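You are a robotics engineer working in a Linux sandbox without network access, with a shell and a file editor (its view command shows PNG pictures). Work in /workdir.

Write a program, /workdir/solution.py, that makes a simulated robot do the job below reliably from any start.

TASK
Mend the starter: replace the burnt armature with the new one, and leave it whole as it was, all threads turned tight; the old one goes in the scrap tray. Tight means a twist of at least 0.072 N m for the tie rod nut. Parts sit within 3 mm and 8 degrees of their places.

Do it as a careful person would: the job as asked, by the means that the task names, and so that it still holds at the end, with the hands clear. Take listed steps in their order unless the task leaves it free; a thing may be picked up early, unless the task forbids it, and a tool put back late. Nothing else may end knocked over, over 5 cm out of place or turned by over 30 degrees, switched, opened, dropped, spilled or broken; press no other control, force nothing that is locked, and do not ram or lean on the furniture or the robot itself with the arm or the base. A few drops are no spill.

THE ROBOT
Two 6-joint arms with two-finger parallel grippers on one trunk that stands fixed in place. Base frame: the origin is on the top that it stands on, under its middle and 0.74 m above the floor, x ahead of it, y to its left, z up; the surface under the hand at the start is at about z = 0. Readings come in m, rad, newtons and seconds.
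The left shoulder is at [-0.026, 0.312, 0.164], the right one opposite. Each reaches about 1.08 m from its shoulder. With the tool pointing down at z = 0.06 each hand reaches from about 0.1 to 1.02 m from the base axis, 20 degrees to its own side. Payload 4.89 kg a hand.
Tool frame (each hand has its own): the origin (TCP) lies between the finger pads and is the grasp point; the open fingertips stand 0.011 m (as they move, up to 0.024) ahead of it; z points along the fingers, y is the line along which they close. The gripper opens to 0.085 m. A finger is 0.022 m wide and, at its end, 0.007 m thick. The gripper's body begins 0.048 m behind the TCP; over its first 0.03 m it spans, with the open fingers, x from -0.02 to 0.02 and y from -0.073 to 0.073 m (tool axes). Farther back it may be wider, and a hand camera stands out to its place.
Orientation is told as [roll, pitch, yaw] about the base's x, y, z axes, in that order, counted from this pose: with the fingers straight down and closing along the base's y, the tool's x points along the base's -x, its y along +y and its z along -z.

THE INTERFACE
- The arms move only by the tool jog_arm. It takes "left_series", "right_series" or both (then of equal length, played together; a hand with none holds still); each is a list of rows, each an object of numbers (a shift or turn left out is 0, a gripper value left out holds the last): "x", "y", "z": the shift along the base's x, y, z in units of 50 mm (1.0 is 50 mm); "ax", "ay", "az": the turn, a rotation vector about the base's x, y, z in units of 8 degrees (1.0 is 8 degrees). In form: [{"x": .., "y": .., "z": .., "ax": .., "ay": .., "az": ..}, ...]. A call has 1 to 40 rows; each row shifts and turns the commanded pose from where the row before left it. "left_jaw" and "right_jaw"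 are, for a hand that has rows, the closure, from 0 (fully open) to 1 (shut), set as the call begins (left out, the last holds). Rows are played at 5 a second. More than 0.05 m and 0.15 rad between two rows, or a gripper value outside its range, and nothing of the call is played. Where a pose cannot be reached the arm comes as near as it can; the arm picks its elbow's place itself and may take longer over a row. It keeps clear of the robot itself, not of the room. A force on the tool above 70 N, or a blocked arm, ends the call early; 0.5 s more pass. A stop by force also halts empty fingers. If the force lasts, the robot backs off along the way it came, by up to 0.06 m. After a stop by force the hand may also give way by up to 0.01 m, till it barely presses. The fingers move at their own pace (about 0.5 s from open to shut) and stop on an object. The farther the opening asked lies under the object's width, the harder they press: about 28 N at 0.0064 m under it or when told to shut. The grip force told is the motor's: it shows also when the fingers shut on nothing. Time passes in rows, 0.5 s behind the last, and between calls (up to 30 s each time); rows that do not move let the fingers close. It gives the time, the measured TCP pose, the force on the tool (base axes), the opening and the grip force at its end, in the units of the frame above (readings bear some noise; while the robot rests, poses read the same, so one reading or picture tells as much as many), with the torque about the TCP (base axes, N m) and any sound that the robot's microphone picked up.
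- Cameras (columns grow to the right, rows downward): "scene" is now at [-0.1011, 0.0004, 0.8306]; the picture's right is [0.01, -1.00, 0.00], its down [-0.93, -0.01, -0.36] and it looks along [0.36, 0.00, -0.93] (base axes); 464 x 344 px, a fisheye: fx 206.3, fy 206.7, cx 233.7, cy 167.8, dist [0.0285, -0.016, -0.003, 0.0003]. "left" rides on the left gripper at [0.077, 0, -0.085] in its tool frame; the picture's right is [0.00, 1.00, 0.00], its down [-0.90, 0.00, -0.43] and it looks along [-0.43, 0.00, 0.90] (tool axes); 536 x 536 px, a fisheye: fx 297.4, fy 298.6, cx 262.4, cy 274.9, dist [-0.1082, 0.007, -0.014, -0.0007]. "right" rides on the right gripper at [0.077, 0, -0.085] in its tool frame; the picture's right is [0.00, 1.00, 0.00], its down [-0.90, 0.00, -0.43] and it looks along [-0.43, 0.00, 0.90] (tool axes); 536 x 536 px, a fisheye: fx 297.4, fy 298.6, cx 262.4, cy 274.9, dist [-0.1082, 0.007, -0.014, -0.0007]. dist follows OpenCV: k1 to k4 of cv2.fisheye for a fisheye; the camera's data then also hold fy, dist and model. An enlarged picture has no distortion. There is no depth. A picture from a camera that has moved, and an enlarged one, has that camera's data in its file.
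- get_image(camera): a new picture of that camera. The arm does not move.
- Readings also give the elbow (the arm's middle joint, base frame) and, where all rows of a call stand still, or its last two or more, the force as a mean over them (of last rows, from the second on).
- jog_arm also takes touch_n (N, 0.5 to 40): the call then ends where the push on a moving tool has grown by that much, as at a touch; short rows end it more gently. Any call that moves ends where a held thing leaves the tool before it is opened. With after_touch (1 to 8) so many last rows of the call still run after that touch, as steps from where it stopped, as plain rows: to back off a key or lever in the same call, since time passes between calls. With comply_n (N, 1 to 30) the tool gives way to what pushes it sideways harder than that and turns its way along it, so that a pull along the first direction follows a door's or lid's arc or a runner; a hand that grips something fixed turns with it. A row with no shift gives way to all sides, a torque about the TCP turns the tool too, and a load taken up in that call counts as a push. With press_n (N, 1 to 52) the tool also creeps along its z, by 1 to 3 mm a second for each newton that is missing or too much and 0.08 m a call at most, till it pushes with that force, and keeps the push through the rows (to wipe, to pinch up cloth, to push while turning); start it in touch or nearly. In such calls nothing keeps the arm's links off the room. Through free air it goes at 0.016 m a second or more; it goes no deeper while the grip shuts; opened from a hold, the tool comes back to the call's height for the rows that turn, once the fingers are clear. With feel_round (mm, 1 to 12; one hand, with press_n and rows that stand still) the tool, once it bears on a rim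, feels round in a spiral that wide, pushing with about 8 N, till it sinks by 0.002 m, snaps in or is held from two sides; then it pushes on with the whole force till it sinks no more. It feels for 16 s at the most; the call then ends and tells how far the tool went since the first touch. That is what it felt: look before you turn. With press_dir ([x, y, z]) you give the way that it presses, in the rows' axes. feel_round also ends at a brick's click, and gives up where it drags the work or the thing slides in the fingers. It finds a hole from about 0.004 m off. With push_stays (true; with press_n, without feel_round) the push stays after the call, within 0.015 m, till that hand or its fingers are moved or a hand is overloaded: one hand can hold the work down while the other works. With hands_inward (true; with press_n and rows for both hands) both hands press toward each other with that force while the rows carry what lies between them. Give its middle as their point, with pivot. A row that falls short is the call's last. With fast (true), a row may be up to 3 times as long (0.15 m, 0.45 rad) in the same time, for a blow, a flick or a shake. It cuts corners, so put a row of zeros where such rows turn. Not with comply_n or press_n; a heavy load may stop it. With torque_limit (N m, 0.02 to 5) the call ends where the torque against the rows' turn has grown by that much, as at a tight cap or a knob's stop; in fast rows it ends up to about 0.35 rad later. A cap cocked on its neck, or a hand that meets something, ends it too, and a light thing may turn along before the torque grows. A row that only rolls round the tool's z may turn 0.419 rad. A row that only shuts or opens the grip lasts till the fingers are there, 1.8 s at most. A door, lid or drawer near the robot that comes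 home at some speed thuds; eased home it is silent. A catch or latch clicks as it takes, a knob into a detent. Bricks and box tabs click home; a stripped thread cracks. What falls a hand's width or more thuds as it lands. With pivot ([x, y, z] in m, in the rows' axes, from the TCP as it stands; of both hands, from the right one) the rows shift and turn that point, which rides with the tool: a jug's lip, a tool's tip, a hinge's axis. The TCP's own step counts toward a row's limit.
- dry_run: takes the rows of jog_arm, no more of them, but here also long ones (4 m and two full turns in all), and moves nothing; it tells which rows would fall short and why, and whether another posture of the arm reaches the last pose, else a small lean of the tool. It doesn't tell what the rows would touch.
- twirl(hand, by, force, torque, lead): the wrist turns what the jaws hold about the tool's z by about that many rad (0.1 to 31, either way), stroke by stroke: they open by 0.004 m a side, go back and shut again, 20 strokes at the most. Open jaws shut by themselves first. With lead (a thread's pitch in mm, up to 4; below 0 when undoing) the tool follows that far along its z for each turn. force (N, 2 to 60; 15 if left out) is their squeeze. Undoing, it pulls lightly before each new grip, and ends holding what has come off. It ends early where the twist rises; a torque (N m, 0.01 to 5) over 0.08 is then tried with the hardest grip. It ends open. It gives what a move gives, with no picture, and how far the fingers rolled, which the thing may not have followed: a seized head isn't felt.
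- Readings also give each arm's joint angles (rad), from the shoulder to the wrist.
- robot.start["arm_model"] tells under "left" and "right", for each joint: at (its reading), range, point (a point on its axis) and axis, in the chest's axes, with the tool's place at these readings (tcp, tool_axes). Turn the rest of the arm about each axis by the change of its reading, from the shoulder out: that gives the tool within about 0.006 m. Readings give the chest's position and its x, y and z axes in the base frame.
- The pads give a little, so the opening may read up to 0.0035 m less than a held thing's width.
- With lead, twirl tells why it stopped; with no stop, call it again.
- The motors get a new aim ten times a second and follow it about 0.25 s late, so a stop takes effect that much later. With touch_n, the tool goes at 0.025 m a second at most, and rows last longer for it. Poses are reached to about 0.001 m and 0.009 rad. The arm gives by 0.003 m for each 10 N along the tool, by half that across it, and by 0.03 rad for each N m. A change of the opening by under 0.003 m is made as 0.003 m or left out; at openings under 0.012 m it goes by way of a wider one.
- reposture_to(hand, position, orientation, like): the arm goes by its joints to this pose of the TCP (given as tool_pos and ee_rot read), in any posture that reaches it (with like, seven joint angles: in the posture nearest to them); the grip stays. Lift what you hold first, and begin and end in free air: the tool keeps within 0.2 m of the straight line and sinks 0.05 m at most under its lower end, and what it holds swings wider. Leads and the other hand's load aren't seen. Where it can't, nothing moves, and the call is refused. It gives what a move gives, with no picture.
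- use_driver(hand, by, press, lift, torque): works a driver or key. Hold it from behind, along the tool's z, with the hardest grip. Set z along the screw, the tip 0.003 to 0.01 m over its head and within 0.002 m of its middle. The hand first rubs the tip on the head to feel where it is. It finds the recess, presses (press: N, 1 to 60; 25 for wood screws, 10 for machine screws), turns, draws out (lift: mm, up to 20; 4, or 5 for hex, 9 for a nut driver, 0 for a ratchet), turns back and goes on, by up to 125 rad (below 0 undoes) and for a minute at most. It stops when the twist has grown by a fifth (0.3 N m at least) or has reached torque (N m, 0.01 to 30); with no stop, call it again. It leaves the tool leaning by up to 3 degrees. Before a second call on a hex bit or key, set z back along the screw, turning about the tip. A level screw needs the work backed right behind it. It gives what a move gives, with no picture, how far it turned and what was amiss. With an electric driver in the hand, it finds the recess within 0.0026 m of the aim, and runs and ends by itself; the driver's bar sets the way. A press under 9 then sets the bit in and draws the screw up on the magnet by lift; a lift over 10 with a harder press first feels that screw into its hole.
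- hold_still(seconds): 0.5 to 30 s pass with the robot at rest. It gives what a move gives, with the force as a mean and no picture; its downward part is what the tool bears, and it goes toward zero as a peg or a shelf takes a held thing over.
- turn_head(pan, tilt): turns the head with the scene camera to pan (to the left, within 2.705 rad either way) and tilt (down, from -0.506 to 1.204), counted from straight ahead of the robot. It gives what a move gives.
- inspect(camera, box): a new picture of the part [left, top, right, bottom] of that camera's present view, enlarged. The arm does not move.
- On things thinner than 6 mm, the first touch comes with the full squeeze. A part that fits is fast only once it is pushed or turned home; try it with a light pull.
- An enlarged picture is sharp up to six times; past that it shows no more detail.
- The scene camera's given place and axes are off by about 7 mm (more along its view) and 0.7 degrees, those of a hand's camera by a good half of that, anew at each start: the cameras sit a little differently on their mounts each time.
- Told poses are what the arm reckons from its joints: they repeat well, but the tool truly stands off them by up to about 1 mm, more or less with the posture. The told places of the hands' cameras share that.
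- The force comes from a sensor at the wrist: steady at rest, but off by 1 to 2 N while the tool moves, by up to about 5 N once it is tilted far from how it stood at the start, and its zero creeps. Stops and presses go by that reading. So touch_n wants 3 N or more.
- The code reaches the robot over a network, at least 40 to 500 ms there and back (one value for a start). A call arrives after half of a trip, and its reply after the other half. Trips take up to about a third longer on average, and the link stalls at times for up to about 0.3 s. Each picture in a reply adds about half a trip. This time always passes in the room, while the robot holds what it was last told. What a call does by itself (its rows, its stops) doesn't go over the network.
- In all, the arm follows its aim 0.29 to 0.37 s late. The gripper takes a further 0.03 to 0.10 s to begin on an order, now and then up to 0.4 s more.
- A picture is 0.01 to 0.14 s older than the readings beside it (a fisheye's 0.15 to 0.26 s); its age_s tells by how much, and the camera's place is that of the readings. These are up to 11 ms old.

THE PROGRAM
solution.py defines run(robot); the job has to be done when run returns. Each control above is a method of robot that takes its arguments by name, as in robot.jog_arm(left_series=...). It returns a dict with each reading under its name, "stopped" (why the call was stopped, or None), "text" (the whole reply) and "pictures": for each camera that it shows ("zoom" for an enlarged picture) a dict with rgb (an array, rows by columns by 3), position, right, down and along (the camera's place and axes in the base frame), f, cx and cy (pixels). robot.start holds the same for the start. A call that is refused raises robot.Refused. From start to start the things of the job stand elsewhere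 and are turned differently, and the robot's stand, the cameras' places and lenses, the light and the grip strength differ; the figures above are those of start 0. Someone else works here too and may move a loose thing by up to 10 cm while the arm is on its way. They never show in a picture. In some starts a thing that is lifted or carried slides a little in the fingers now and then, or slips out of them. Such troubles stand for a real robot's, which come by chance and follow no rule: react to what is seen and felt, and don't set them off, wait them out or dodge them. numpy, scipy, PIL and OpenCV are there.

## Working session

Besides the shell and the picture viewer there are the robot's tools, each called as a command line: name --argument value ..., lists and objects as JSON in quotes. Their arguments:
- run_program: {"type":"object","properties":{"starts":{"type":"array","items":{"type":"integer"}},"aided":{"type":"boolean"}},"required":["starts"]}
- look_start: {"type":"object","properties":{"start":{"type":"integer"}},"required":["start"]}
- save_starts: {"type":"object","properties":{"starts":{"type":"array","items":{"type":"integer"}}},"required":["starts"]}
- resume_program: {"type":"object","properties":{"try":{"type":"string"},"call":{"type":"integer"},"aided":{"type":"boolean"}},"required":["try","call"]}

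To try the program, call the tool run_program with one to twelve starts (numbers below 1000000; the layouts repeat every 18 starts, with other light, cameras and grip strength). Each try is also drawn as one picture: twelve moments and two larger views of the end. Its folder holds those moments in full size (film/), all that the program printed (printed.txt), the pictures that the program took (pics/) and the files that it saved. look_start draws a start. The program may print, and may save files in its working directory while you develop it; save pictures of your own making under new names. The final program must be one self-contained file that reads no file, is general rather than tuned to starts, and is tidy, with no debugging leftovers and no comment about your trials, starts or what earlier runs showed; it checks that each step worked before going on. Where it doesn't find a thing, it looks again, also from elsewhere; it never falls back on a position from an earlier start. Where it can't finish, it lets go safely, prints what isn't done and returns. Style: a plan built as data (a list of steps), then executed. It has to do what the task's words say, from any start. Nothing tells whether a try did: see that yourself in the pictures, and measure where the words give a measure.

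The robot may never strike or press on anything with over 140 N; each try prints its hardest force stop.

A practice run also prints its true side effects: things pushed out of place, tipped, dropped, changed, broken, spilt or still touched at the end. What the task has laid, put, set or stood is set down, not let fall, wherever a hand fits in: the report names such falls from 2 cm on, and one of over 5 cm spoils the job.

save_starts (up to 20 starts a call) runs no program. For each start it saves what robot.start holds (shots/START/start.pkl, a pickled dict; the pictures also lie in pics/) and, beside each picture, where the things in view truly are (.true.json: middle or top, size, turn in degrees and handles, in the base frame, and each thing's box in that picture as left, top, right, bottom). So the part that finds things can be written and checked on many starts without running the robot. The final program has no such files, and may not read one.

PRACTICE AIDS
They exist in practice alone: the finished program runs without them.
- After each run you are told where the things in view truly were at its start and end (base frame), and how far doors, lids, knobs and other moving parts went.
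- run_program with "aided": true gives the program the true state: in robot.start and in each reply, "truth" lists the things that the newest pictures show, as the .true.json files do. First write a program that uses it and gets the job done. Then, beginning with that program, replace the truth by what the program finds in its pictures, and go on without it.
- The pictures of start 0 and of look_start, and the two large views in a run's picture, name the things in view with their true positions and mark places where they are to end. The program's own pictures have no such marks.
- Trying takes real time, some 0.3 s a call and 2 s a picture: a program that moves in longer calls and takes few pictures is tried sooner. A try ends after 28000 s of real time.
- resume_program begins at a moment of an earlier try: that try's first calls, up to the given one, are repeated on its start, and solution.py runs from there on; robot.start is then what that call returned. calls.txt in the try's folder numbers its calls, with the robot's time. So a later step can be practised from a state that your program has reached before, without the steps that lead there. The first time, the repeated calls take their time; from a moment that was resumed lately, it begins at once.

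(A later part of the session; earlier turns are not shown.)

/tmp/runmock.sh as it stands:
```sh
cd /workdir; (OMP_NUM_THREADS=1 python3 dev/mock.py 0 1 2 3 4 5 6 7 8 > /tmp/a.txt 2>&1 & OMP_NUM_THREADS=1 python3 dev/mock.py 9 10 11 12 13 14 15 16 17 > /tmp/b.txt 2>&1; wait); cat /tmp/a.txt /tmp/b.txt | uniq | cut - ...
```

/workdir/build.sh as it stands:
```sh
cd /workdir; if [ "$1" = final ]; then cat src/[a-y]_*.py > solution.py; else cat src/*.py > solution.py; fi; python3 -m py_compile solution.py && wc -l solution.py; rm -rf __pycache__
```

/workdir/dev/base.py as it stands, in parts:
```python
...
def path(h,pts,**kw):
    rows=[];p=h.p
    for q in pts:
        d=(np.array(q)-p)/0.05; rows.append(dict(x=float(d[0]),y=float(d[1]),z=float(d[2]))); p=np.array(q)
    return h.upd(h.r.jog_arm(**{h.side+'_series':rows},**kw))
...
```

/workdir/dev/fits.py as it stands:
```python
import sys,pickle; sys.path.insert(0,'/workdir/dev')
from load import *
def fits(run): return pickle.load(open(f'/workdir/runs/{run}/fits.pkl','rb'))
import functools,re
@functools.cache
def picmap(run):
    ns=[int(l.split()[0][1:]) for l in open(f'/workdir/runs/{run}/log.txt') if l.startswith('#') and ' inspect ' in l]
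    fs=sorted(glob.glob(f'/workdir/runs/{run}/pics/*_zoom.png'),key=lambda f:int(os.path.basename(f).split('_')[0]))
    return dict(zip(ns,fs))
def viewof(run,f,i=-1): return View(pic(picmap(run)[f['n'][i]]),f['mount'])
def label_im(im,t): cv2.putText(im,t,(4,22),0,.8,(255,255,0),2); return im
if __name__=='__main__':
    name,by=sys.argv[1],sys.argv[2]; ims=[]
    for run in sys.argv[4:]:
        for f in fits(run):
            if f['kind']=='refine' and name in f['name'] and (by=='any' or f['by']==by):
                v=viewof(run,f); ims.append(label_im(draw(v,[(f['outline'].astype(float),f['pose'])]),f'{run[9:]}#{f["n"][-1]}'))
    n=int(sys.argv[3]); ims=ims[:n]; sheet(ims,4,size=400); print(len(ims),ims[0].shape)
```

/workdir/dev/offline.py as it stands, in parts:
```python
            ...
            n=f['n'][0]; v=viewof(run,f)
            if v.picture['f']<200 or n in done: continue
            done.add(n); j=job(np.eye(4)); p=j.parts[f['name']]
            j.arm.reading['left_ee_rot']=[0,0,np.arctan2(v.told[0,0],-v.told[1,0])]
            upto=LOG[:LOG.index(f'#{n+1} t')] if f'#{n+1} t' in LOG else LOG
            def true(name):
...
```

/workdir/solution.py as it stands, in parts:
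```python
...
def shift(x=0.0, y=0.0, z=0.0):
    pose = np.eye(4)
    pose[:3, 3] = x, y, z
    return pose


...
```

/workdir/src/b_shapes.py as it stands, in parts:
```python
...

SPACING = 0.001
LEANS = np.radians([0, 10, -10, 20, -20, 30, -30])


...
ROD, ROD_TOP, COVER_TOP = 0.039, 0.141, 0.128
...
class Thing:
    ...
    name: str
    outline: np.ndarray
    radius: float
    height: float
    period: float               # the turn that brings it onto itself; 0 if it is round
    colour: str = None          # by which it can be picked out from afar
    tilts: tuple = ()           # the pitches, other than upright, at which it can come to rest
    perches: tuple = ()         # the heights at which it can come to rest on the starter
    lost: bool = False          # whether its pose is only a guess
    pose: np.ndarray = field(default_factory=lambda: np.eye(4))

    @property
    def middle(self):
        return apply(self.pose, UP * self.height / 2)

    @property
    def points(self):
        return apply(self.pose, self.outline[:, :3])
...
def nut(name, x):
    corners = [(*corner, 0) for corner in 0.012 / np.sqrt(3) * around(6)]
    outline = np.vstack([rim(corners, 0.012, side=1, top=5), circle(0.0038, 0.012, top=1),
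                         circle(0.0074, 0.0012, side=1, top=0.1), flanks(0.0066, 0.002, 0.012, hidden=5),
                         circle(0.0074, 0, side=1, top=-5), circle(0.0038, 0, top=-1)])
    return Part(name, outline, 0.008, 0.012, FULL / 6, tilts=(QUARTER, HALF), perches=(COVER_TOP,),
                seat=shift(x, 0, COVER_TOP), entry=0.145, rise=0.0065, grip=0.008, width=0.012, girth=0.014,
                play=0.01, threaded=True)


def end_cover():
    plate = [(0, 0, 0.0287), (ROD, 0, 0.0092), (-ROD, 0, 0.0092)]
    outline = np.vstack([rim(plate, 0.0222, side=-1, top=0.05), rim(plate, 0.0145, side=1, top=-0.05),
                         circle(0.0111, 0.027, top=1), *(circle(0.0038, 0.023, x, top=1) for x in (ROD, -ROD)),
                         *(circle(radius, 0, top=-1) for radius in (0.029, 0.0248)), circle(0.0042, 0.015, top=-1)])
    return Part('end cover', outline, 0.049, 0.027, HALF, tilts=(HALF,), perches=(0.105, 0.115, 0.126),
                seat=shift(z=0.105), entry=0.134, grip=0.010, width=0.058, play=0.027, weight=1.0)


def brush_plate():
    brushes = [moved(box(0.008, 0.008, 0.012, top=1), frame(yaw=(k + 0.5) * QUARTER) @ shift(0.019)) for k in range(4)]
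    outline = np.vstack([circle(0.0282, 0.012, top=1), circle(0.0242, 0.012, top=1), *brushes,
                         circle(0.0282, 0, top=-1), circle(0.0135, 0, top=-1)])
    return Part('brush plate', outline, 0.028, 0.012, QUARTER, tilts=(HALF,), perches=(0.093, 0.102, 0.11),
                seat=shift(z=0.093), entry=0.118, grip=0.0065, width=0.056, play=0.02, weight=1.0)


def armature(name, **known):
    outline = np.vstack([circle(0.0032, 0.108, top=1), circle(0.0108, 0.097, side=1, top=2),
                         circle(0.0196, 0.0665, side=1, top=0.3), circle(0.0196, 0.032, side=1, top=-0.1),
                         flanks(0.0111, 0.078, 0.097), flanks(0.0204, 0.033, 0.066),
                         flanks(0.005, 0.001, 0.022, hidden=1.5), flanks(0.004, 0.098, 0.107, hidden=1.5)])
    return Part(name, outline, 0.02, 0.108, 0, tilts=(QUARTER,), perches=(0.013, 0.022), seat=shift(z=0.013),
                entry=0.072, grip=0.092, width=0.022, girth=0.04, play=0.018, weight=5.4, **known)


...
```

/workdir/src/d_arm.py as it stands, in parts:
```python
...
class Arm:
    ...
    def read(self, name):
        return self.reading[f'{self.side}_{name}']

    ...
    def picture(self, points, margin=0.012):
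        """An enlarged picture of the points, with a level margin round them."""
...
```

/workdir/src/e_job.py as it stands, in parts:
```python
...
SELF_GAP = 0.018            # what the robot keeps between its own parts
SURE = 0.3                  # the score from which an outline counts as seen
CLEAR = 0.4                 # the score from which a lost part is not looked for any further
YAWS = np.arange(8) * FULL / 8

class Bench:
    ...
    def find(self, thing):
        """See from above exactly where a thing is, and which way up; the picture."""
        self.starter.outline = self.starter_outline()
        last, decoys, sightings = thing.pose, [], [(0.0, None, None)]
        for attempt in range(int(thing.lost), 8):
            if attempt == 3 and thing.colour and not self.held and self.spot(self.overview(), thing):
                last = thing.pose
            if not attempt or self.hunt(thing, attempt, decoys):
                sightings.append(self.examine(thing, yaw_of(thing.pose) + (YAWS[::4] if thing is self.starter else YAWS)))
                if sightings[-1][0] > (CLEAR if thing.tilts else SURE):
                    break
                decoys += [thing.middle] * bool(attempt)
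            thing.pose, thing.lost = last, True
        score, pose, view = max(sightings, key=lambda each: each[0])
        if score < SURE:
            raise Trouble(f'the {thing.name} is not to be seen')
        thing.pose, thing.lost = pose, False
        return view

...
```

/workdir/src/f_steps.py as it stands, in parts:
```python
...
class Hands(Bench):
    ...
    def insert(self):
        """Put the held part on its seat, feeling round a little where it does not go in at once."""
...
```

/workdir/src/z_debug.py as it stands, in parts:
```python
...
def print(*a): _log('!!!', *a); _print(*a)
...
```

```bash
cd /workdir; grep -n "TRUE\|^#21[4-8] " runs/016_start26/log.txt | sed -n 14,34p | cut -c1-260
```

```text
158:   TRUE tie rod nut [0.356, -0.323] y149.0 l0 z0.131
175:   TRUE tie rod nut [0.356, -0.323] y28.0 l0 z0.133
196:   TRUE tie rod nut [0.356, -0.323] y88.0 l1 z0.139
199:   TRUE tie rod nut [0.356, -0.323] y88.0 l1 z0.157
201:   TRUE tie rod nut [0.356, -0.323] y88.0 l0 z0.157
206:   TRUE tie rod nut [0.253, -0.195] y88.0 l1 z0.161
208:   TRUE tie rod nut [0.253, -0.195] y88.0 l0 z0.161
211:   TRUE tie rod nut [0.25, -0.274] y-1.0 l0 z0.156
219:   TRUE tie rod nut [0.251, -0.275] y-1.0 l0 z0.156
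221:   TRUE tie rod nut [0.25, -0.275] y-2.0 l1 z0.024
223:   TRUE tie rod nut [0.25, -0.275] y-2.0 l1 z0.0
225:   TRUE tie rod nut [0.25, -0.275] y-2.0 l0 z0.0
244:   TRUE end cover [0.355, -0.284] y-89.0 l0 z0.157
247:   TRUE burnt armature [0.355, -0.284] y-89.0 l0 z0.013
251:   TRUE end cover [0.241, -0.116] y-89.0 l0 z0.162
253:   TRUE end cover [0.241, -0.117] y-89.0 l0 z0.162
256:   TRUE end cover [0.24, -0.036] y-89.0 l0 z0.157
258:   TRUE end cover [0.24, -0.037] y-89.0 l0 z0.157
264:   TRUE end cover [0.239, -0.035] y-89.0 l0 z0.157
267:   TRUE end cover [0.239, -0.036] y-89.0 l0 z0.025
269:   TRUE end cover [0.239, -0.036] y-89.0 l0 z0.0
```

```bash
cd /workdir; grep -n "^#21[4-8] " runs/016_start26/log.txt | cut -c1-200; python3 - <<'E'
import sys; sys.path.insert(0,'dev')
from fits import *
LOG=open('/workdir/runs/016_start26/log.txt').read()
i=LOG.index('#217 t'); print(re.findall(r'end cover \[([-\d.]+), ([-\d.]+)\] y([-\d.]+) l(\d+)',LOG[:i]))
for f in fits('016_start26'):
    if f['kind']=='refine' and f['by']=='find' and f['name']=='end cover': print(f['n'],f['pose'][:3,3])
E
```

```text
272:#214 t659 travel<look<find jog_arm series=3 [240.1 -115.0 185.9 y-89.4 l0.2] F[0.3, -0.3, -0.1] Mz-0.01 w0.068 g0.0
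273:#215 t661 picture<look<find<remove hold_still econds=0.5 [240.2 -114.7 185.9 y-89.3 l0.0] F[0.2, -0.5, -0.2] Mz-0.01 w0.068 g0.1
274:#216 t0 picture<look<find<remove inspect camera=left,box=[189, 71, 326, 208]
278:#218 t664 travel<look<find jog_arm series=7 [356.9 -361.7 185.9 y-89.4 l0.2] F[0.7, -1.2, -0.1] Mz0.01 w0.068 g0.0Traceback (most recent call last):
  File "<stdin>", line 4, in <module>
ValueError: substring not found
```

```bash
cd /workdir; python3 - <<'E'
s=open('dev/offline.py').read()
s=s.replace("""upto=LOG[:LOG.index(f'#{n+1} t')] if f'#{n+1} t' in LOG else LOG""","""upto=LOG[:LOG.index('\\n#',LOG.index(f'#{n} t'))]""")
s=s.replace("if v.picture['f']<200 or n in done: continue","if n in done: continue")
open('dev/offline.py','w').write(s)
E
(timeout 550 python3 dev/offline.py close 016_start26 016_start10 016_start15 016_start18 > /tmp/c1.txt 2>&1 &  timeout 550 python3 dev/offline.py close 016_start22 016_start23 016_start29 016_start34 > /tmp/c2.txt 2>&1; wait); cat /tmp/c1.txt /tmp/c2.txt
```

```text
start26  fir 0.81 sec 0.58 end 0.78 bru 0.89 new 0.57 new 0.62 new 0.66 new 0.61 new 0.62 new 0.69 new 0.50 bru 0.88 end 0.78 fir 0.62[#652 d0 l180/0] sec 0.68^7
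start10  fir 0.74^7 sec 0.77^7 end 0.73 bru 0.87^6 new 0.63 bru 0.86 end 0.72 fir 0.74^7 sec 0.78^7
start15  fir 0.66 sec 0.62 end 0.53 bru 0.91 new 0.56 bru 0.91^6 end 0.57 end 0.61 end 0.60 end 0.62 end 0.61 end 0.62 end 0.61 end 0.61
start18  fir 0.76^10 sec 0.72 end 0.70 bru 0.89^6 new 0.43 new 0.57 bru 0.87 end 0.70 fir 0.80^13 sec 0.78^10
start22  fir 0.74 sec 0.74 end 0.76 bru 0.83 new 0.67^7 bru 0.88^6 bru 0.84 end 0.78 fir 0.78 sec 0.78
start23  fir 0.72 sec 0.75 end 0.76 bru 0.87 new 0.00[#294 d559 l0/0] new 0.43 bru 0.87 bru 0.89 end 0.78 end 0.76 fir 0.72 sec 0.77^7 sec 0.73^7
start29  fir 0.66^7 sec 0.72 end 0.73 bru 0.92 new 0.53 bru 0.88 end 0.76 fir 0.78 sec 0.75 sec 0.72
start34  fir 0.75 sec 0.76[#182 d0 l180/0] end 0.84 bru 0.89 new 0.50 bru 0.87 end 0.77 fir 0.74 fir 0.75 fir 0.76 fir 0.76^7 fir 0.75 sec 0.72
```

```bash
cd /workdir; python3 - <<'E'
import re
s=open('src/b_shapes.py').read()
s=s.replace("""SPACING = 0.001
""","""SPACING = 0.001
SURE = 0.3          # the score from which an outline counts as seen
""")
s=s.replace("""    lost: bool = False          # whether its pose is only a guess
""","""    clear: float = SURE         # the score from which it is not looked for any further
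    lost: bool = False          # whether its pose is only a guess
""")
s=s.replace("""perches=(COVER_TOP,),
                seat=shift(x, 0, COVER_TOP)""","""perches=(COVER_TOP,), clear=0.5,
                seat=shift(x, 0, COVER_TOP)""")
s=s.replace("""perches=(0.105, 0.115, 0.126),
""","""perches=(0.105, 0.115, 0.126), clear=0.45,
""")
s=s.replace("""perches=(0.093, 0.102, 0.11),
""","""perches=(0.093, 0.102, 0.11), clear=0.6,
""")
s=s.replace("""perches=(0.013, 0.022), seat=shift(z=0.013),
                entry=0.072,""","""perches=(0.013, 0.022), clear=0.42,
                seat=shift(z=0.013), entry=0.072,""")
open('src/b_shapes.py','w').write(s)
s=open('src/e_job.py').read()
s=s.replace("""SURE = 0.3                  # the score from which an outline counts as seen
CLEAR = 0.4                 # the score from which a lost part is not looked for any further
""","")
s=s.replace("(CLEAR if thing.tilts else SURE)","thing.clear")
open('src/e_job.py','w').write(s)
E
grep -n "CLEAR\b" src/*.py; bash build.sh; awk 'length>125' solution.py | head -20 | cut -c1-60; bash /tmp/runmock.sh 2>&1 | tail -20
```

```text
1447 solution.py
    return next((t.name for t in (j.starter, j.tray, *j.part
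            line = '#%d t%.0f %s %s %s' % (s.n, o.get('time'
                line += ' %s F%s Mz%s w%s g%s' % (_p(frame(o
            ex = [l for l in o['text'].split('\n') if not l.
    if _sys._getframe(1).f_code.co_name == 'check_hold' or (
    _log('   search', _name(outline), 'r%.0f' % (radius * 1e
    _FITS.append(dict(kind='search', n=[view.picture.get('n'
    _log('   refine', _name(outline), _p(new), ('slip ' + _p
    _FITS.append(dict(kind='refine', n=[v.picture.get('n') f
    _pk.dump([{**f, 'outline': f['outline'].astype(np.float3
0 OK left real sim 1493 cpu 16 lean 0 tray room 20.0 lean 30-0 [(-0.03, 0.11), (-0.07, 0.13), (-0.14, 0.12), (-0.01, 0.17)]  
1 OK left real sim 1487 cpu 16 lean 0 tray room 20.0 lean 30-0 [(-0.03, 0.11), (-0.05, 0.14), (-0.12, 0.13), (-0.04, 0.2)]  
2 OK left real sim 1489 cpu 16 lean 10 tray room 20.0 lean 30-0 [(-0.02, 0.11), (-0.05, 0.13), (-0.12, 0.08), (0.01, 0.17)]  
3 OK left real sim 1481 cpu 16 lean 10 tray room 20.0 lean 30-0 [(0.07, 0.09), (0.1, 0.07), (-0.14, 0.02), (-0.2, 0.11)]  
4 OK left real sim 1608 cpu 14 lean 10 tray room 17.7 lean 42-24 [(-0.05, 0.1), (-0.08, 0.14), (-0.08, 0.21), (-0.16, 0.15)]  
5 OK right real sim 1527 cpu 15 lean 30 tray room 20.0 lean 30-0 [(-0.05, 0.1), (-0.04, 0.15), (-0.04, 0.22), (-0.13, 0.16)] ['starter motor leaflet'] 
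6 OK left real sim 1507 cpu 15 lean 0 tray room 20.0 lean 30-0 [(0.06, 0.09), (-0.1, -0.01), (-0.02, 0.25), (-0.16, -0.0)]  
7 OK left real sim 1478 cpu 16 lean 0 tray room 20.0 lean 30-0 [(-0.02, 0.11), (-0.05, 0.13), (-0.05, 0.2), (-0.14, 0.14)]  
8 OK left real sim 1547 cpu 15 lean 45 tray room 20.0 lean 30-0 [(-0.1, 0.02), (-0.14, 0.05), (-0.16, 0.12), (0.1, 0.08)]  {('fit', 'new armature'): ('left', np.float64(-0.014), array([ 0.35, -0.14,  0.07]))}
9 OK left real sim 1487 cpu 16 lean 0 tray room 20.0 lean 30-0 [(-0.03, 0.11), (-0.05, 0.14), (-0.12, 0.13), (-0.04, 0.2)] ['scrap tray'] 
10 OK left real sim 1637 cpu 15 lean 0 tray room 20.0 lean 42-24 [(0.03, 0.26), (-0.02, 0.26), (-0.09, 0.23), (-0.12, 0.14)]  
11 OK left real sim 1640 cpu 14 lean 10 tray room 11.5 lean 42-24 [(0.02, 0.14), (-0.08, 0.09), (-0.15, 0.14), (0.13, 0.08)]  
12 OK left real sim 1483 cpu 15 lean 10 tray room 20.0 lean 30-0 [(0.01, 0.11), (-0.02, 0.14), (-0.02, 0.21), (0.13, 0.05)]  
13 OK left synth sim 1509 cpu 14 lean 0 tray room 20.0 lean 30-0 [(-0.1, 0.02), (-0.13, 0.06), (-0.14, 0.13), (0.11, 0.06)]  
14 OK left synth sim 1509 cpu 14 lean 0 tray room 20.0 lean 30-0 [(0.02, 0.11), (-0.01, 0.14), (-0.08, 0.17), (0.11, 0.06)]  
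15 OK left real sim 1599 cpu 15 lean 10 tray room 20.0 lean 30-12 [(-0.03, 0.11), (-0.03, 0.16), (-0.1, 0.15), (-0.02, 0.22)]  
16 OK right real sim 1549 cpu 16 lean 0 tray room 20.0 lean 30-0 [(-0.03, 0.28), (-0.06, 0.26), (-0.14, 0.25), (-0.23, 0.28)] ['starter motor leaflet'] {('fit', 'brush plate'): ('right', np.float64(-0.008), array([ 0.22, -0.34,  0.18]))}
17 OK left synth sim 1474 cpu 16 lean 0 tray room 20.0 lean 30-0 [(-0.02, 0.11), (-0.05, 0.13), (-0.12, 0.12), (-0.04, 0.19)]  
```

run_program --starts '[1,2,3,6,9,13,14,17]' --aided true

```text
start 1: the program ran to its end; ended at 1810 s after 687 calls; force stops 0; side effects: none; picture: runs/017_start1/film.png
truly, at the start (base frame, m): new armature middle [0.468, -0.044, 0.054], turned -158.0 degrees; brush plate middle [0.305, -0.285, 0.099], turned -90.0 degrees; end cover middle [0.305, -0.285, 0.118], turned -90.0 degrees; tie rod nut middle [0.305, -0.246, 0.134], turned -90.0 degrees; tie rod nut middle [0.305, -0.324, 0.134], turned -90.0 degrees; scrap top [0.367, -0.467, 0.004], turned -98.0 degrees; starter motor leaflet middle [0.585, -0.309, 0.133], turned -89.0 degrees; thrust collar middle [0.41, 0.065, 0.022], turned -90.0 degrees; armature stand middle [0.39, -0.09, 0.015], turned -90.0 degrees; black gear middle [0.327, 0.085, 0.019], turned -90.0 degrees; thrust collar middle [0.41, 0.127, 0.022], turned -90.0 degrees; starter case middle [0.305, -0.285, 0.071], turned -90.0 degrees; shaft nut middle [0.23, 0.095, 0.018], turned -90.0 degrees; bronze bush middle [0.405, 0.188, 0.02], turned -90.0 degrees; small splined gear middle [0.32, 0.18, 0.019], turned -90.0 degrees; scrap tray middle [0.367, -0.467, 0.02], turned -98.0 degrees
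truly, at the end (base frame, m): new armature middle [0.304, -0.285, 0.067], turned 156.0 degrees; brush plate middle [0.304, -0.285, 0.099], turned -1.0 degrees; end cover middle [0.304, -0.284, 0.118], turned -92.0 degrees; tie rod nut middle [0.305, -0.246, 0.134], turned -162.0 degrees; tie rod nut middle [0.304, -0.324, 0.134], turned -92.0 degrees; burnt armature middle [0.37, -0.454, 0.024], turned -7.0 degrees; scrap top [0.367, -0.469, 0.004], turned -98.0 degrees; small splined gear middle [0.32, 0.18, 0.019], turned -90.0 degrees; thrust collar middle [0.41, 0.127, 0.022], turned -90.0 degrees; bronze bush middle [0.405, 0.188, 0.02], turned -90.0 degrees; black gear middle [0.327, 0.085, 0.019], turned -90.0 degrees; thrust collar middle [0.41, 0.065, 0.022], turned -90.0 degrees; gearbox mainshaft middle [0.316, 0.297, 0.104], turned -94.0 degrees; seal sleeve middle [0.23, 0.175, 0.017], turned -90.0 degrees; shaft nut middle [0.23, 0.095, 0.018], turned -90.0 degrees; mainshaft leaflet middle [0.609, 0.3, 0.133], turned -90.0 degrees
fit: the brush plate is no longer there
The starter is mended and the burnt armature is in the scrap tray.

start 2: the program ran to its end; ended at 1717 s after 786 calls; force stops 0; side effects: none; picture: runs/017_start2/film.png
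truly, at the start (base frame, m): new armature middle [0.477, -0.193, 0.054], turned 134.0 degrees; brush plate middle [0.355, -0.235, 0.099], turned -90.0 degrees; end cover middle [0.355, -0.235, 0.118], turned -90.0 degrees; tie rod nut middle [0.355, -0.196, 0.134], turned -90.0 degrees; tie rod nut middle [0.355, -0.274, 0.134], turned -90.0 degrees; scrap top [0.412, -0.407, 0.004], turned -84.0 degrees; starter motor leaflet middle [0.63, -0.181, 0.133], turned -92.0 degrees; armature stand middle [0.44, -0.04, 0.015], turned -90.0 degrees; starter case middle [0.355, -0.235, 0.071], turned -90.0 degrees; scrap tray middle [0.412, -0.407, 0.02], turned -84.0 degrees; thrust collar middle [0.46, 0.115, 0.022], turned -90.0 degrees; black gear middle [0.377, 0.135, 0.019], turned -90.0 degrees; thrust collar middle [0.46, 0.177, 0.022], turned -90.0 degrees
truly, at the end (base frame, m): new armature middle [0.354, -0.235, 0.067], turned 88.0 degrees; brush plate middle [0.354, -0.235, 0.099], turned -91.0 degrees; end cover middle [0.354, -0.234, 0.118], turned -91.0 degrees; tie rod nut middle [0.355, -0.196, 0.134], turned 76.0 degrees; tie rod nut middle [0.354, -0.274, 0.134], turned 29.0 degrees; burnt armature middle [0.414, -0.394, 0.024], turned -7.0 degrees; scrap top [0.412, -0.408, 0.004], turned -84.0 degrees; black gear middle [0.377, 0.135, 0.019], turned -90.0 degrees; shaft nut middle [0.28, 0.145, 0.018], turned -90.0 degrees; small splined gear middle [0.37, 0.23, 0.019], turned -90.0 degrees; thrust collar middle [0.46, 0.177, 0.022], turned -90.0 degrees; thrust collar middle [0.46, 0.115, 0.022], turned -90.0 degrees; seal sleeve middle [0.28, 0.225, 0.017], turned -90.0 degrees; bronze bush middle [0.455, 0.238, 0.02], turned -90.0 degrees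; gearbox mainshaft middle [0.365, 0.35, 0.104], turned -90.0 degrees; armature stand middle [0.44, -0.04, 0.015], turned -90.0 degrees
remove: the end cover has left the jaws
remove: the brush plate has left the jaws
The starter is mended and the burnt armature is in the scrap tray.

start 3: the program ran to its end; ended at 4019 s after 2844 calls; force stops 0; side effects: none; picture: runs/017_start3/film.png
truly, at the start (base frame, m): new armature middle [0.246, -0.083, 0.054], turned -14.0 degrees; brush plate middle [0.305, -0.235, 0.099], turned -90.0 degrees; end cover middle [0.305, -0.235, 0.118], turned -90.0 degrees; tie rod nut middle [0.305, -0.196, 0.134], turned -90.0 degrees; tie rod nut middle [0.305, -0.274, 0.134], turned -90.0 degrees; scrap top [0.371, -0.419, 0.004], turned -99.0 degrees; starter motor leaflet middle [0.586, -0.26, 0.133], turned -87.0 degrees; starter case middle [0.305, -0.235, 0.071], turned -90.0 degrees; scrap tray middle [0.371, -0.419, 0.02], turned -99.0 degrees; armature stand middle [0.39, -0.04, 0.015], turned -90.0 degrees; thrust collar middle [0.41, 0.115, 0.022], turned -90.0 degrees; thrust collar middle [0.41, 0.177, 0.022], turned -90.0 degrees; black gear middle [0.327, 0.135, 0.019], turned -90.0 degrees
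truly, at the end (base frame, m): new armature middle [0.31, -0.237, 0.067], turned -55.0 degrees; brush plate middle [0.31, -0.238, 0.099], turned -86.0 degrees; end cover middle [0.31, -0.236, 0.118], turned -87.0 degrees; tie rod nut middle [0.307, -0.198, 0.134], turned 154.0 degrees; tie rod nut middle [0.313, -0.276, 0.134], turned 131.0 degrees; burnt armature middle [0.376, -0.408, 0.024], turned -9.0 degrees; scrap top [0.371, -0.419, 0.004], turned -99.0 degrees; black gear middle [0.327, 0.135, 0.019], turned -90.0 degrees; thrust collar middle [0.41, 0.177, 0.022], turned -90.0 degrees; thrust collar middle [0.41, 0.115, 0.022], turned -90.0 degrees; small splined gear middle [0.32, 0.23, 0.019], turned -90.0 degrees; bronze bush middle [0.405, 0.238, 0.02], turned -90.0 degrees; shaft nut middle [0.23, 0.145, 0.018], turned -90.0 degrees; seal sleeve middle [0.23, 0.225, 0.017], turned -90.0 degrees; gearbox mainshaft middle [0.315, 0.35, 0.104], turned -90.0 degrees; armature stand middle [0.39, -0.04, 0.015], turned -90.0 degrees
tighten: the second nut does not get tight
tighten: the second nut does not get tight
tighten: the second nut does not get tight
tighten: the second nut does not get tight
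tighten: the second nut does not get tight
tighten: the second nut does not get tight
tighten: the second nut does not get tight
tighten: the second nut does not get tight
Not done: tighten second nut; withdraw

start 6: the program ran to its end; ended at 1278 s after 598 calls; force stops 0; side effects: none; picture: runs/017_start6/film.png
truly, at the start (base frame, m): new armature middle [0.276, -0.114, 0.054], turned 113.0 degrees; brush plate middle [0.355, -0.235, 0.099], turned -90.0 degrees; end cover middle [0.355, -0.235, 0.118], turned -90.0 degrees; tie rod nut middle [0.355, -0.196, 0.134], turned -90.0 degrees; tie rod nut middle [0.355, -0.274, 0.134], turned -90.0 degrees; scrap top [0.381, -0.407, 0.004], turned -94.0 degrees; starter motor leaflet middle [0.641, -0.157, 0.133], turned -85.0 degrees; armature stand middle [0.44, -0.04, 0.015], turned -90.0 degrees; thrust collar middle [0.46, 0.115, 0.022], turned -90.0 degrees; thrust collar middle [0.46, 0.177, 0.022], turned -90.0 degrees; starter case middle [0.355, -0.235, 0.071], turned -90.0 degrees; scrap tray middle [0.381, -0.407, 0.02], turned -94.0 degrees; black gear middle [0.377, 0.135, 0.019], turned -90.0 degrees; bronze bush middle [0.455, 0.238, 0.02], turned -90.0 degrees; small splined gear middle [0.37, 0.23, 0.019], turned -90.0 degrees; shaft nut middle [0.28, 0.145, 0.018], turned -90.0 degrees
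truly, at the end (base frame, m): new armature middle [0.355, -0.235, 0.067], turned 67.0 degrees; brush plate middle [0.355, -0.235, 0.099], turned -90.0 degrees; end cover middle [0.355, -0.235, 0.119], turned -90.0 degrees; tie rod nut middle [0.408, -0.142, 0.006], turned 102.0 degrees; tie rod nut middle [0.36, -0.01, 0.006], turned 140.0 degrees; burnt armature middle [0.385, -0.397, 0.024], turned -17.0 degrees; scrap top [0.38, -0.409, 0.004], turned -94.0 degrees; black gear middle [0.377, 0.135, 0.019], turned -90.0 degrees; shaft nut middle [0.28, 0.145, 0.018], turned -90.0 degrees; small splined gear middle [0.37, 0.23, 0.019], turned -90.0 degrees; thrust collar middle [0.46, 0.177, 0.022], turned -90.0 degrees; thrust collar middle [0.46, 0.115, 0.022], turned -90.0 degrees; seal sleeve middle [0.28, 0.225, 0.017], turned -90.0 degrees; bronze bush middle [0.455, 0.238, 0.02], turned -90.0 degrees; gearbox mainshaft middle [0.365, 0.35, 0.104], turned -90.0 degrees; armature stand middle [0.44, -0.04, 0.015], turned -90.0 degrees
run_down: the first nut has left the jaws
run_down: the fingers met something on their way to the first nut
run_down: the fingers met something on their way to the first nut
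run_down: the fingers met something on their way to the first nut
run_down: the fingers met something on their way to the first nut
run_down: the fingers met something on their way to the first nut
run_down: the fingers met something on their way to the first nut
run_down: the fingers met something on their way to the first nut
Not done: run_down first nut; run_down second nut; tighten first nut; tighten second nut; withdraw

start 9: the program ran to its end; ended at 2305 s after 1009 calls; force stops 0; side effects: none; picture: runs/017_start9/film.png
truly, at the start (base frame, m): new armature middle [0.423, -0.25, 0.054], turned -19.0 degrees; brush plate middle [0.305, -0.285, 0.099], turned -90.0 degrees; end cover middle [0.305, -0.285, 0.118], turned -90.0 degrees; tie rod nut middle [0.305, -0.246, 0.134], turned -90.0 degrees; tie rod nut middle [0.305, -0.324, 0.134], turned -90.0 degrees; scrap top [0.279, -0.461, 0.004], turned -94.0 degrees; starter motor leaflet middle [0.584, -0.228, 0.133], turned -89.0 degrees; thrust collar middle [0.41, 0.065, 0.022], turned -90.0 degrees; armature stand middle [0.39, -0.09, 0.015], turned -90.0 degrees; black gear middle [0.327, 0.085, 0.019], turned -90.0 degrees; thrust collar middle [0.41, 0.127, 0.022], turned -90.0 degrees; starter case middle [0.305, -0.285, 0.071], turned -90.0 degrees; shaft nut middle [0.23, 0.095, 0.018], turned -90.0 degrees; bronze bush middle [0.405, 0.188, 0.02], turned -90.0 degrees; small splined gear middle [0.32, 0.18, 0.019], turned -90.0 degrees; seal sleeve middle [0.23, 0.175, 0.017], turned -90.0 degrees
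truly, at the end (base frame, m): new armature middle [0.305, -0.285, 0.067], turned -65.0 degrees; brush plate middle [0.304, -0.286, 0.099], turned -90.0 degrees; end cover middle [0.304, -0.285, 0.118], turned -91.0 degrees; tie rod nut middle [0.305, -0.246, 0.134], turned -160.0 degrees; tie rod nut middle [0.304, -0.324, 0.134], turned -91.0 degrees; burnt armature middle [0.263, -0.403, 0.035], turned 63.0 degrees; scrap top [0.278, -0.451, 0.004], turned -96.0 degrees; small splined gear middle [0.32, 0.18, 0.019], turned -90.0 degrees; thrust collar middle [0.41, 0.127, 0.022], turned -90.0 degrees; bronze bush middle [0.405, 0.188, 0.02], turned -90.0 degrees; black gear middle [0.327, 0.085, 0.019], turned -90.0 degrees; gearbox mainshaft middle [0.316, 0.297, 0.104], turned -94.0 degrees; thrust collar middle [0.41, 0.065, 0.022], turned -90.0 degrees; seal sleeve middle [0.23, 0.175, 0.017], turned -90.0 degrees; shaft nut middle [0.23, 0.095, 0.018], turned -90.0 degrees; mainshaft leaflet middle [0.609, 0.3, 0.133], turned -90.0 degrees
scrap: the left arm did not get through: out of reach
scrap: the left arm did not get through: out of reach
scrap: the left arm did not get through: out of reach
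scrap: the left arm has no room to reach into the tray
scrap: the right arm has no room to reach into the tray
scrap: the burnt armature met something on its way down
scrap: the burnt armature met something on its way down
fit: the end cover is no longer there
The starter is mended and the burnt armature is in the scrap tray.

start 13: the program ran to its end; ended at 5301 s after 3562 calls; force stops 0; side effects: none; picture: runs/017_start13/film.png
truly, at the start (base frame, m): new armature middle [0.352, -0.102, 0.054], turned -136.0 degrees; brush plate middle [0.355, -0.235, 0.099], turned -90.0 degrees; end cover middle [0.355, -0.235, 0.118], turned -90.0 degrees; tie rod nut middle [0.355, -0.196, 0.134], turned -90.0 degrees; tie rod nut middle [0.355, -0.274, 0.134], turned -90.0 degrees; scrap top [0.434, -0.422, 0.004], turned -83.0 degrees; starter case middle [0.355, -0.235, 0.071], turned -90.0 degrees; scrap tray middle [0.434, -0.422, 0.02], turned -83.0 degrees; starter motor leaflet middle [0.623, -0.275, 0.133], turned -90.0 degrees; armature stand middle [0.44, -0.04, 0.015], turned -90.0 degrees; thrust collar middle [0.46, 0.115, 0.022], turned -90.0 degrees; black gear middle [0.377, 0.135, 0.019], turned -90.0 degrees; thrust collar middle [0.46, 0.177, 0.022], turned -90.0 degrees
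truly, at the end (base frame, m): new armature middle [0.352, -0.236, 0.067], turned 178.0 degrees; brush plate middle [0.352, -0.235, 0.099], turned -92.0 degrees; end cover middle [0.352, -0.235, 0.118], turned -92.0 degrees; tie rod nut middle [0.353, -0.196, 0.134], turned 171.0 degrees; tie rod nut middle [0.351, -0.274, 0.134], turned -108.0 degrees; burnt armature middle [0.434, -0.409, 0.024], turned 7.0 degrees; scrap top [0.434, -0.422, 0.004], turned -83.0 degrees; black gear middle [0.377, 0.135, 0.019], turned -90.0 degrees; shaft nut middle [0.28, 0.145, 0.018], turned -90.0 degrees; small splined gear middle [0.37, 0.23, 0.019], turned -90.0 degrees; thrust collar middle [0.46, 0.177, 0.022], turned -90.0 degrees; thrust collar middle [0.46, 0.115, 0.022], turned -90.0 degrees; seal sleeve middle [0.28, 0.225, 0.017], turned -90.0 degrees; bronze bush middle [0.455, 0.238, 0.02], turned -90.0 degrees; gearbox mainshaft middle [0.365, 0.35, 0.104], turned -90.0 degrees; armature stand middle [0.44, -0.04, 0.015], turned -90.0 degrees
fit: the new armature has left the jaws
run_down: the first nut does not go home
tighten: the first nut does not get tight
tighten: the second nut does not get tight
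tighten: the second nut does not get tight
tighten: the second nut does not get tight
tighten: the second nut does not get tight
tighten: the second nut does not get tight
tighten: the second nut does not get tight
tighten: the second nut does not get tight
tighten: the second nut does not get tight
Not done: tighten second nut; withdraw

start 14: the program ran to its end; ended at 1903 s after 844 calls; force stops 0; side effects: none; picture: runs/017_start14/film.png
truly, at the start (base frame, m): new armature middle [0.257, -0.211, 0.054], turned 112.0 degrees; brush plate middle [0.355, -0.235, 0.099], turned -90.0 degrees; end cover middle [0.355, -0.235, 0.118], turned -90.0 degrees; tie rod nut middle [0.355, -0.196, 0.134], turned -90.0 degrees; tie rod nut middle [0.355, -0.274, 0.134], turned -90.0 degrees; scrap top [0.399, -0.404, 0.004], turned -80.0 degrees; scrap tray middle [0.399, -0.404, 0.02], turned -80.0 degrees; starter case middle [0.355, -0.235, 0.071], turned -90.0 degrees; starter motor leaflet middle [0.616, -0.217, 0.133], turned -91.0 degrees; armature stand middle [0.44, -0.04, 0.015], turned -90.0 degrees; thrust collar middle [0.46, 0.115, 0.022], turned -90.0 degrees; black gear middle [0.377, 0.135, 0.019], turned -90.0 degrees; thrust collar middle [0.46, 0.177, 0.022], turned -90.0 degrees
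truly, at the end (base frame, m): new armature middle [0.355, -0.235, 0.067], turned 66.0 degrees; brush plate middle [0.355, -0.235, 0.099], turned -90.0 degrees; end cover middle [0.355, -0.234, 0.118], turned -91.0 degrees; tie rod nut middle [0.355, -0.195, 0.134], turned 19.0 degrees; tie rod nut middle [0.355, -0.273, 0.134], turned -91.0 degrees; burnt armature middle [0.406, -0.394, 0.024], turned -18.0 degrees; scrap top [0.399, -0.405, 0.004], turned -80.0 degrees; black gear middle [0.377, 0.135, 0.019], turned -90.0 degrees; shaft nut middle [0.28, 0.145, 0.018], turned -90.0 degrees; small splined gear middle [0.37, 0.23, 0.019], turned -90.0 degrees; thrust collar middle [0.46, 0.177, 0.022], turned -90.0 degrees; thrust collar middle [0.46, 0.115, 0.022], turned -90.0 degrees; seal sleeve middle [0.28, 0.225, 0.017], turned -90.0 degrees; bronze bush middle [0.455, 0.238, 0.02], turned -90.0 degrees; gearbox mainshaft middle [0.365, 0.35, 0.104], turned -90.0 degrees; armature stand middle [0.44, -0.04, 0.015], turned -90.0 degrees
fit: the brush plate has left the jaws
run_down: the second nut does not go home
The starter is mended and the burnt armature is in the scrap tray.

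start 17: the program ran to its end; ended at 1599 s after 740 calls; force stops 0; side effects: none; picture: runs/017_start17/film.png
truly, at the start (base frame, m): new armature middle [0.381, -0.259, 0.054], turned 172.0 degrees; brush plate middle [0.255, -0.235, 0.099], turned -90.0 degrees; end cover middle [0.255, -0.235, 0.118], turned -90.0 degrees; tie rod nut middle [0.255, -0.196, 0.134], turned -90.0 degrees; tie rod nut middle [0.255, -0.274, 0.134], turned -90.0 degrees; scrap top [0.352, -0.401, 0.004], turned -88.0 degrees; scrap tray middle [0.352, -0.401, 0.02], turned -88.0 degrees; starter case middle [0.255, -0.235, 0.071], turned -90.0 degrees; starter motor leaflet middle [0.56, -0.245, 0.133], turned -87.0 degrees; thrust collar middle [0.36, 0.115, 0.022], turned -90.0 degrees; armature stand middle [0.34, -0.04, 0.015], turned -90.0 degrees; thrust collar middle [0.36, 0.177, 0.022], turned -90.0 degrees; mainshaft leaflet middle [0.559, 0.35, 0.133], turned -90.0 degrees; black gear middle [0.277, 0.135, 0.019], turned -90.0 degrees; bronze bush middle [0.355, 0.238, 0.02], turned -90.0 degrees
truly, at the end (base frame, m): new armature middle [0.254, -0.235, 0.067], turned 126.0 degrees; brush plate middle [0.254, -0.235, 0.099], turned -90.0 degrees; end cover middle [0.254, -0.234, 0.118], turned -91.0 degrees; tie rod nut middle [0.255, -0.196, 0.134], turned 122.0 degrees; tie rod nut middle [0.254, -0.274, 0.134], turned -151.0 degrees; burnt armature middle [0.35, -0.389, 0.024], turned 2.0 degrees; scrap top [0.352, -0.401, 0.004], turned -88.0 degrees; thrust collar middle [0.36, 0.177, 0.022], turned -90.0 degrees; thrust collar middle [0.36, 0.115, 0.022], turned -90.0 degrees; black gear middle [0.277, 0.135, 0.019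], turned -90.0 degrees; bronze bush middle [0.355, 0.238, 0.02], turned -90.0 degrees; small splined gear middle [0.27, 0.23, 0.019], turned -90.0 degrees; shaft nut middle [0.18, 0.145, 0.018], turned -90.0 degrees; gearbox mainshaft middle [0.265, 0.35, 0.104], turned -90.0 degrees; seal sleeve middle [0.18, 0.225, 0.017], turned -90.0 degrees; mainshaft leaflet middle [0.559, 0.35, 0.133], turned -90.0 degrees
The starter is mended and the burnt armature is in the scrap tray.
```

```bash
cd /workdir; f=runs/017_start3/log.txt; n=$(grep -n "STEP tighten \['first" $f | cut -d: -f1); sed -n "$n,\$p" $f | grep -v "hold_still\|search" | head -75 | cut -c1-215
```

```text
=== STEP tighten ['first nut']
#560 t1456 travel<look<examine jog_arm series=9 [304.2 -315.3 186.9 y-90.7 l0.1] F[0.2, 0.5, -0.1] Mz0.0 w0.0229 g0.0
#562 t0 picture<look<examine<find inspect camera=left,box=[154, 36, 377, 259]
   refine starter [305.1 -235.2 0.0 y89.6 l0.0]  
#564 t1460 travel<sight<tighten jog_arm series=9,ft_jaw=0.741 [305.1 -195.7 189.5 y-30.3 l0.2] F[0.3, 0.1, -0.1] Mz0.01 w0.0229 g0.0
#566 t0 picture<sight<tighten inspect camera=left,box=[220, 243, 309, 332]
   refine first nut [305.4 -196.2 126.9 y88.5 l0.0]  
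#568 t1463 line_up<straddle<tighten jog_arm series=1 [305.1 -196.9 188.2 y-31.3 l0.3] F[-0.3, 0.1, 0.0] Mz0.01 w0.0229 g0.1
#569 t1464 line_up<straddle<tighten jog_arm series=1 [305.2 -196.7 188.4 y-31.3 l0.2] F[-0.2, 0.1, -0.1] Mz0.01 w0.0229 g0.0
#570 t1467 straddle<tighten jog_arm series=12,ouch_n=5 [305.6 -196.3 154.1 y-31.3 l0.3] F[-0.1, 0.1, 0.0] Mz0.03 w0.0229 g0.0
#571 t1468 line_up<straddle<tighten jog_arm series=1 [305.6 -196.2 152.8 y-31.3 l0.2] F[0.3, -0.1, 0.1] Mz0.02 w0.0229 g0.0
#576 t1474 jaws<tighten jog_arm series=3,ft_jaw=1.0 [305.8 -196.0 153.7 y-31.3 l0.2] F[2.0, 1.5, 1.8] Mz0.0 w0.012 g25.0
   TRUE tie rod nut [0.305, -0.273] y-174.0 l0 z0.128
#577 t1475 tighten jog_arm series=1 [305.9 -196.2 153.8 y-36.5 l0.3] F[2.0, 2.8, 3.1] Mz0.24 w0.0124 g25.1
#582 t1481 jaws<tighten jog_arm series=3,ft_jaw=0.741 [305.5 -196.7 152.8 y-37.2 l0.1] F[-0.2, 0.2, -0.3] Mz0.02 w0.0216 g0.0
=== STEP tighten ['second nut']
#584 t1483 travel<look<examine jog_arm series=1 [305.2 -196.1 181.2 y-37.2 l0.1] F[-0.1, 0.2, -0.3] Mz-0.01 w0.0216 g0.0
#585 t1485 travel<look<examine jog_arm series=8 [304.0 -315.6 186.4 y-90.4 l0.4] F[0.0, 0.0, -0.1] Mz0.0 w0.0216 g0.0
#587 t0 picture<look<examine<find inspect camera=left,box=[153, 35, 376, 258]
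   refine starter [305.1 -235.0 0.0 y89.7 l0.0]  
#589 t1490 travel<sight<tighten jog_arm series=9,ft_jaw=0.741 [304.3 -274.1 189.5 y-30.5 l0.2] F[-0.3, 0.0, -0.2] Mz0.01 w0.0216 g0.0
#591 t0 picture<sight<tighten inspect camera=left,box=[222, 241, 311, 330]
   refine second nut [304.9 -273.9 128.5 y68.3 l0.0]  
#593 t1492 line_up<straddle<tighten jog_arm series=3 [304.8 -273.9 189.9 y-51.7 l0.1] F[0.2, -0.2, 0.0] Mz0.01 w0.0216 g0.1
#594 t1496 straddle<tighten jog_arm series=12,ouch_n=5 [304.7 -274.0 154.9 y-51.6 l0.2] F[-0.3, 0.3, 0.4] Mz0.02 w0.0216 g0.0
#599 t1502 jaws<tighten jog_arm series=3,ft_jaw=1.0 [305.1 -273.7 155.1 y-51.6 l0.2] F[0.4, 0.8, 0.8] Mz0.02 w0.012 g25.0
   TRUE tie rod nut [0.305, -0.273] y-173.0 l0 z0.128
#600 t1503 tighten jog_arm series=1 [305.1 -273.7 155.1 y-57.2 l0.2] F[-0.4, 0.8, -0.1] Mz0.06 w0.012 g24.7
   TRUE tie rod nut [0.305, -0.273] y-177.0 l0 z0.128
#605 t1508 tighten jog_arm series=1 [305.1 -273.7 155.1 y-62.7 l0.2] F[0.0, 0.0, 0.2] Mz0.1 w0.012 g24.9
   TRUE tie rod nut [0.305, -0.273] y178.0 l0 z0.128
#610 t1514 tighten jog_arm series=1 [305.1 -273.7 155.1 y-68.8 l0.3] F[-0.6, 0.0, -0.1] Mz0.08 w0.012 g24.8
   TRUE tie rod nut [0.305, -0.273] y172.0 l0 z0.128
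#615 t1520 tighten jog_arm series=1 [305.1 -273.6 155.1 y-74.7 l0.3] F[0.0, -0.2, -0.3] Mz0.14 w0.012 g24.4
   TRUE tie rod nut [0.305, -0.273] y167.0 l0 z0.128
   TRUE tie rod nut [0.305, -0.273] y166.0 l0 z0.128
#620 t1525 tighten jog_arm series=1 [305.0 -273.8 155.1 y-80.1 l0.3] F[-0.6, -0.5, -0.2] Mz0.14 w0.012 g24.9
   TRUE tie rod nut [0.305, -0.273] y162.0 l0 z0.128
   TRUE tie rod nut [0.305, -0.273] y161.0 l0 z0.128
#625 t1530 tighten jog_arm series=1 [305.0 -273.7 155.1 y-85.8 l0.2] F[-0.4, 0.8, 0.2] Mz0.14 w0.012 g24.4
   TRUE tie rod nut [0.305, -0.273] y156.0 l0 z0.128
#630 t1536 tighten jog_arm series=1 [304.9 -273.8 155.0 y-91.5 l0.3] F[-0.2, 0.4, -0.4] Mz0.18 w0.0124 g24.7
   TRUE tie rod nut [0.305, -0.273] y151.0 l0 z0.128
#635 t1542 tighten jog_arm series=1 [305.0 -273.7 155.0 y-97.3 l0.4] F[-3.7, -0.7, 0.3] Mz0.18 w0.0124 g24.9
   TRUE tie rod nut [0.305, -0.273] y146.0 l0 z0.128
   TRUE tie rod nut [0.305, -0.273] y145.0 l0 z0.128
#640 t1547 tighten jog_arm series=1 [304.8 -273.8 155.0 y-102.8 l0.1] F[-3.9, -1.7, 0.0] Mz0.2 w0.0124 g24.5
   TRUE tie rod nut [0.305, -0.273] y141.0 l0 z0.128
   TRUE tie rod nut [0.305, -0.273] y140.0 l0 z0.128
#645 t1552 tighten jog_arm series=1 [304.9 -273.7 155.0 y-108.7 l0.2] F[-3.6, -0.5, -0.5] Mz0.24 w0.0124 g24.7
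   TRUE tie rod nut [0.305, -0.273] y135.0 l0 z0.128
#650 t1559 jaws<tighten jog_arm series=3,ft_jaw=0.741 [306.6 -273.4 155.5 y-109.2 l0.2] F[0.0, 0.2, -0.5] Mz0.01 w0.0225 g0.0
#652 t1560 travel<look<examine jog_arm series=1 [306.5 -273.1 180.7 y-109.2 l0.2] F[-0.1, -0.1, -0.7] Mz0.0 w0.0225 g0.0
#653 t1561 travel<look<examine jog_arm series=3 [304.1 -315.8 186.6 y-90.3 l0.4] F[-0.3, 0.4, -0.5] Mz0.01 w0.0225 g0.0
#655 t0 picture<look<examine<find inspect camera=left,box=[155, 35, 377, 257]
   refine starter [305.4 -235.3 0.0 y89.6 l0.0]  
#657 t1566 travel<sight<tighten jog_arm series=9,ft_jaw=0.741 [304.7 -273.9 188.9 y-30.6 l0.1] F[0.0, 0.1, -0.2] Mz0.01 w0.0225 g0.0
#659 t0 picture<sight<tighten inspect camera=left,box=[221, 243, 310, 332]
   refine second nut [305.2 -274.3 127.3 y74.5 l0.0]  
#661 t1568 line_up<straddle<tighten jog_arm series=2 [305.2 -274.5 189.3 y-45.1 l0.2] F[0.1, 0.2, -0.4] Mz0.01 w0.0225 g0.2
#662 t1569 line_up<straddle<tighten jog_arm series=1 [305.2 -274.5 189.3 y-45.1 l0.2] F[0.3, 0.1, -0.5] Mz0.01 w0.0225 g0.2
#663 t1573 straddle<tighten jog_arm series=12,ouch_n=5 [305.4 -274.5 152.9 y-45.1 l0.1] F[0.3, 0.2, -0.2] Mz0.01 w0.0225 g0.1
#664 t1574 line_up<straddle<tighten jog_arm series=1 [305.4 -274.5 153.0 y-45.1 l0.2] F[0.4, 0.4, -0.1] Mz0.02 w0.0225 g0.0
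#665 t1575 line_up<straddle<tighten jog_arm series=1 [305.4 -274.5 154.1 y-45.1 l0.2] F[-0.1, 0.6, -0.2] Mz0.01 w0.0225 g0.1
#670 t1581 jaws<tighten jog_arm series=3,ft_jaw=1.0 [305.5 -274.1 154.0 y-45.1 l0.3] F[3.1, 0.4, -0.4] Mz0.0 w0.012 g25.3
#671 t1582 tighten jog_arm series=1 [305.4 -274.1 154.0 y-50.4 l0.2] F[0.1, 0.5, -0.1] Mz0.22 w0.0124 g24.9
   TRUE tie rod nut [0.305, -0.273] y133.0 l0 z0.128
#676 t1587 tighten jog_arm series=1 [305.4 -274.1 154.0 y-56.3 l0.3] F[-0.4, 0.1, 0.0] Mz0.2 w0.0128 g24.8
   TRUE tie rod nut [0.305, -0.273] y132.0 l0 z0.128
#681 t1593 tighten jog_arm series=1 [305.3 -274.2 154.0 y-62.1 l0.2] F[-0.4, 0.1, -0.8] Mz0.15 w0.0132 g25.4
#686 t1598 tighten jog_arm series=1 [305.3 -274.2 154.0 y-67.9 l0.2] F[-0.4, -0.6, -0.3] Mz0.14 w0.0137 g25.0
   TRUE tie rod nut [0.305, -0.273] y131.0 l0 z0.128
#691 t1604 tighten jog_arm series=1 [305.2 -274.3 153.9 y-73.8 l0.2] F[-0.5, -0.3, -0.4] Mz0.14 w0.0137 g24.6
#696 t1609 tighten jog_arm series=1 [305.1 -274.4 153.9 y-79.3 l0.3] F[-4.1, -1.3, 0.0] Mz0.1 w0.0137 g24.6
#701 t1615 tighten jog_arm series=1 [305.1 -274.4 153.9 y-85.3 l0.4] F[-4.8, -3.1, -0.2] Mz0.06 w0.0137 g24.7
```

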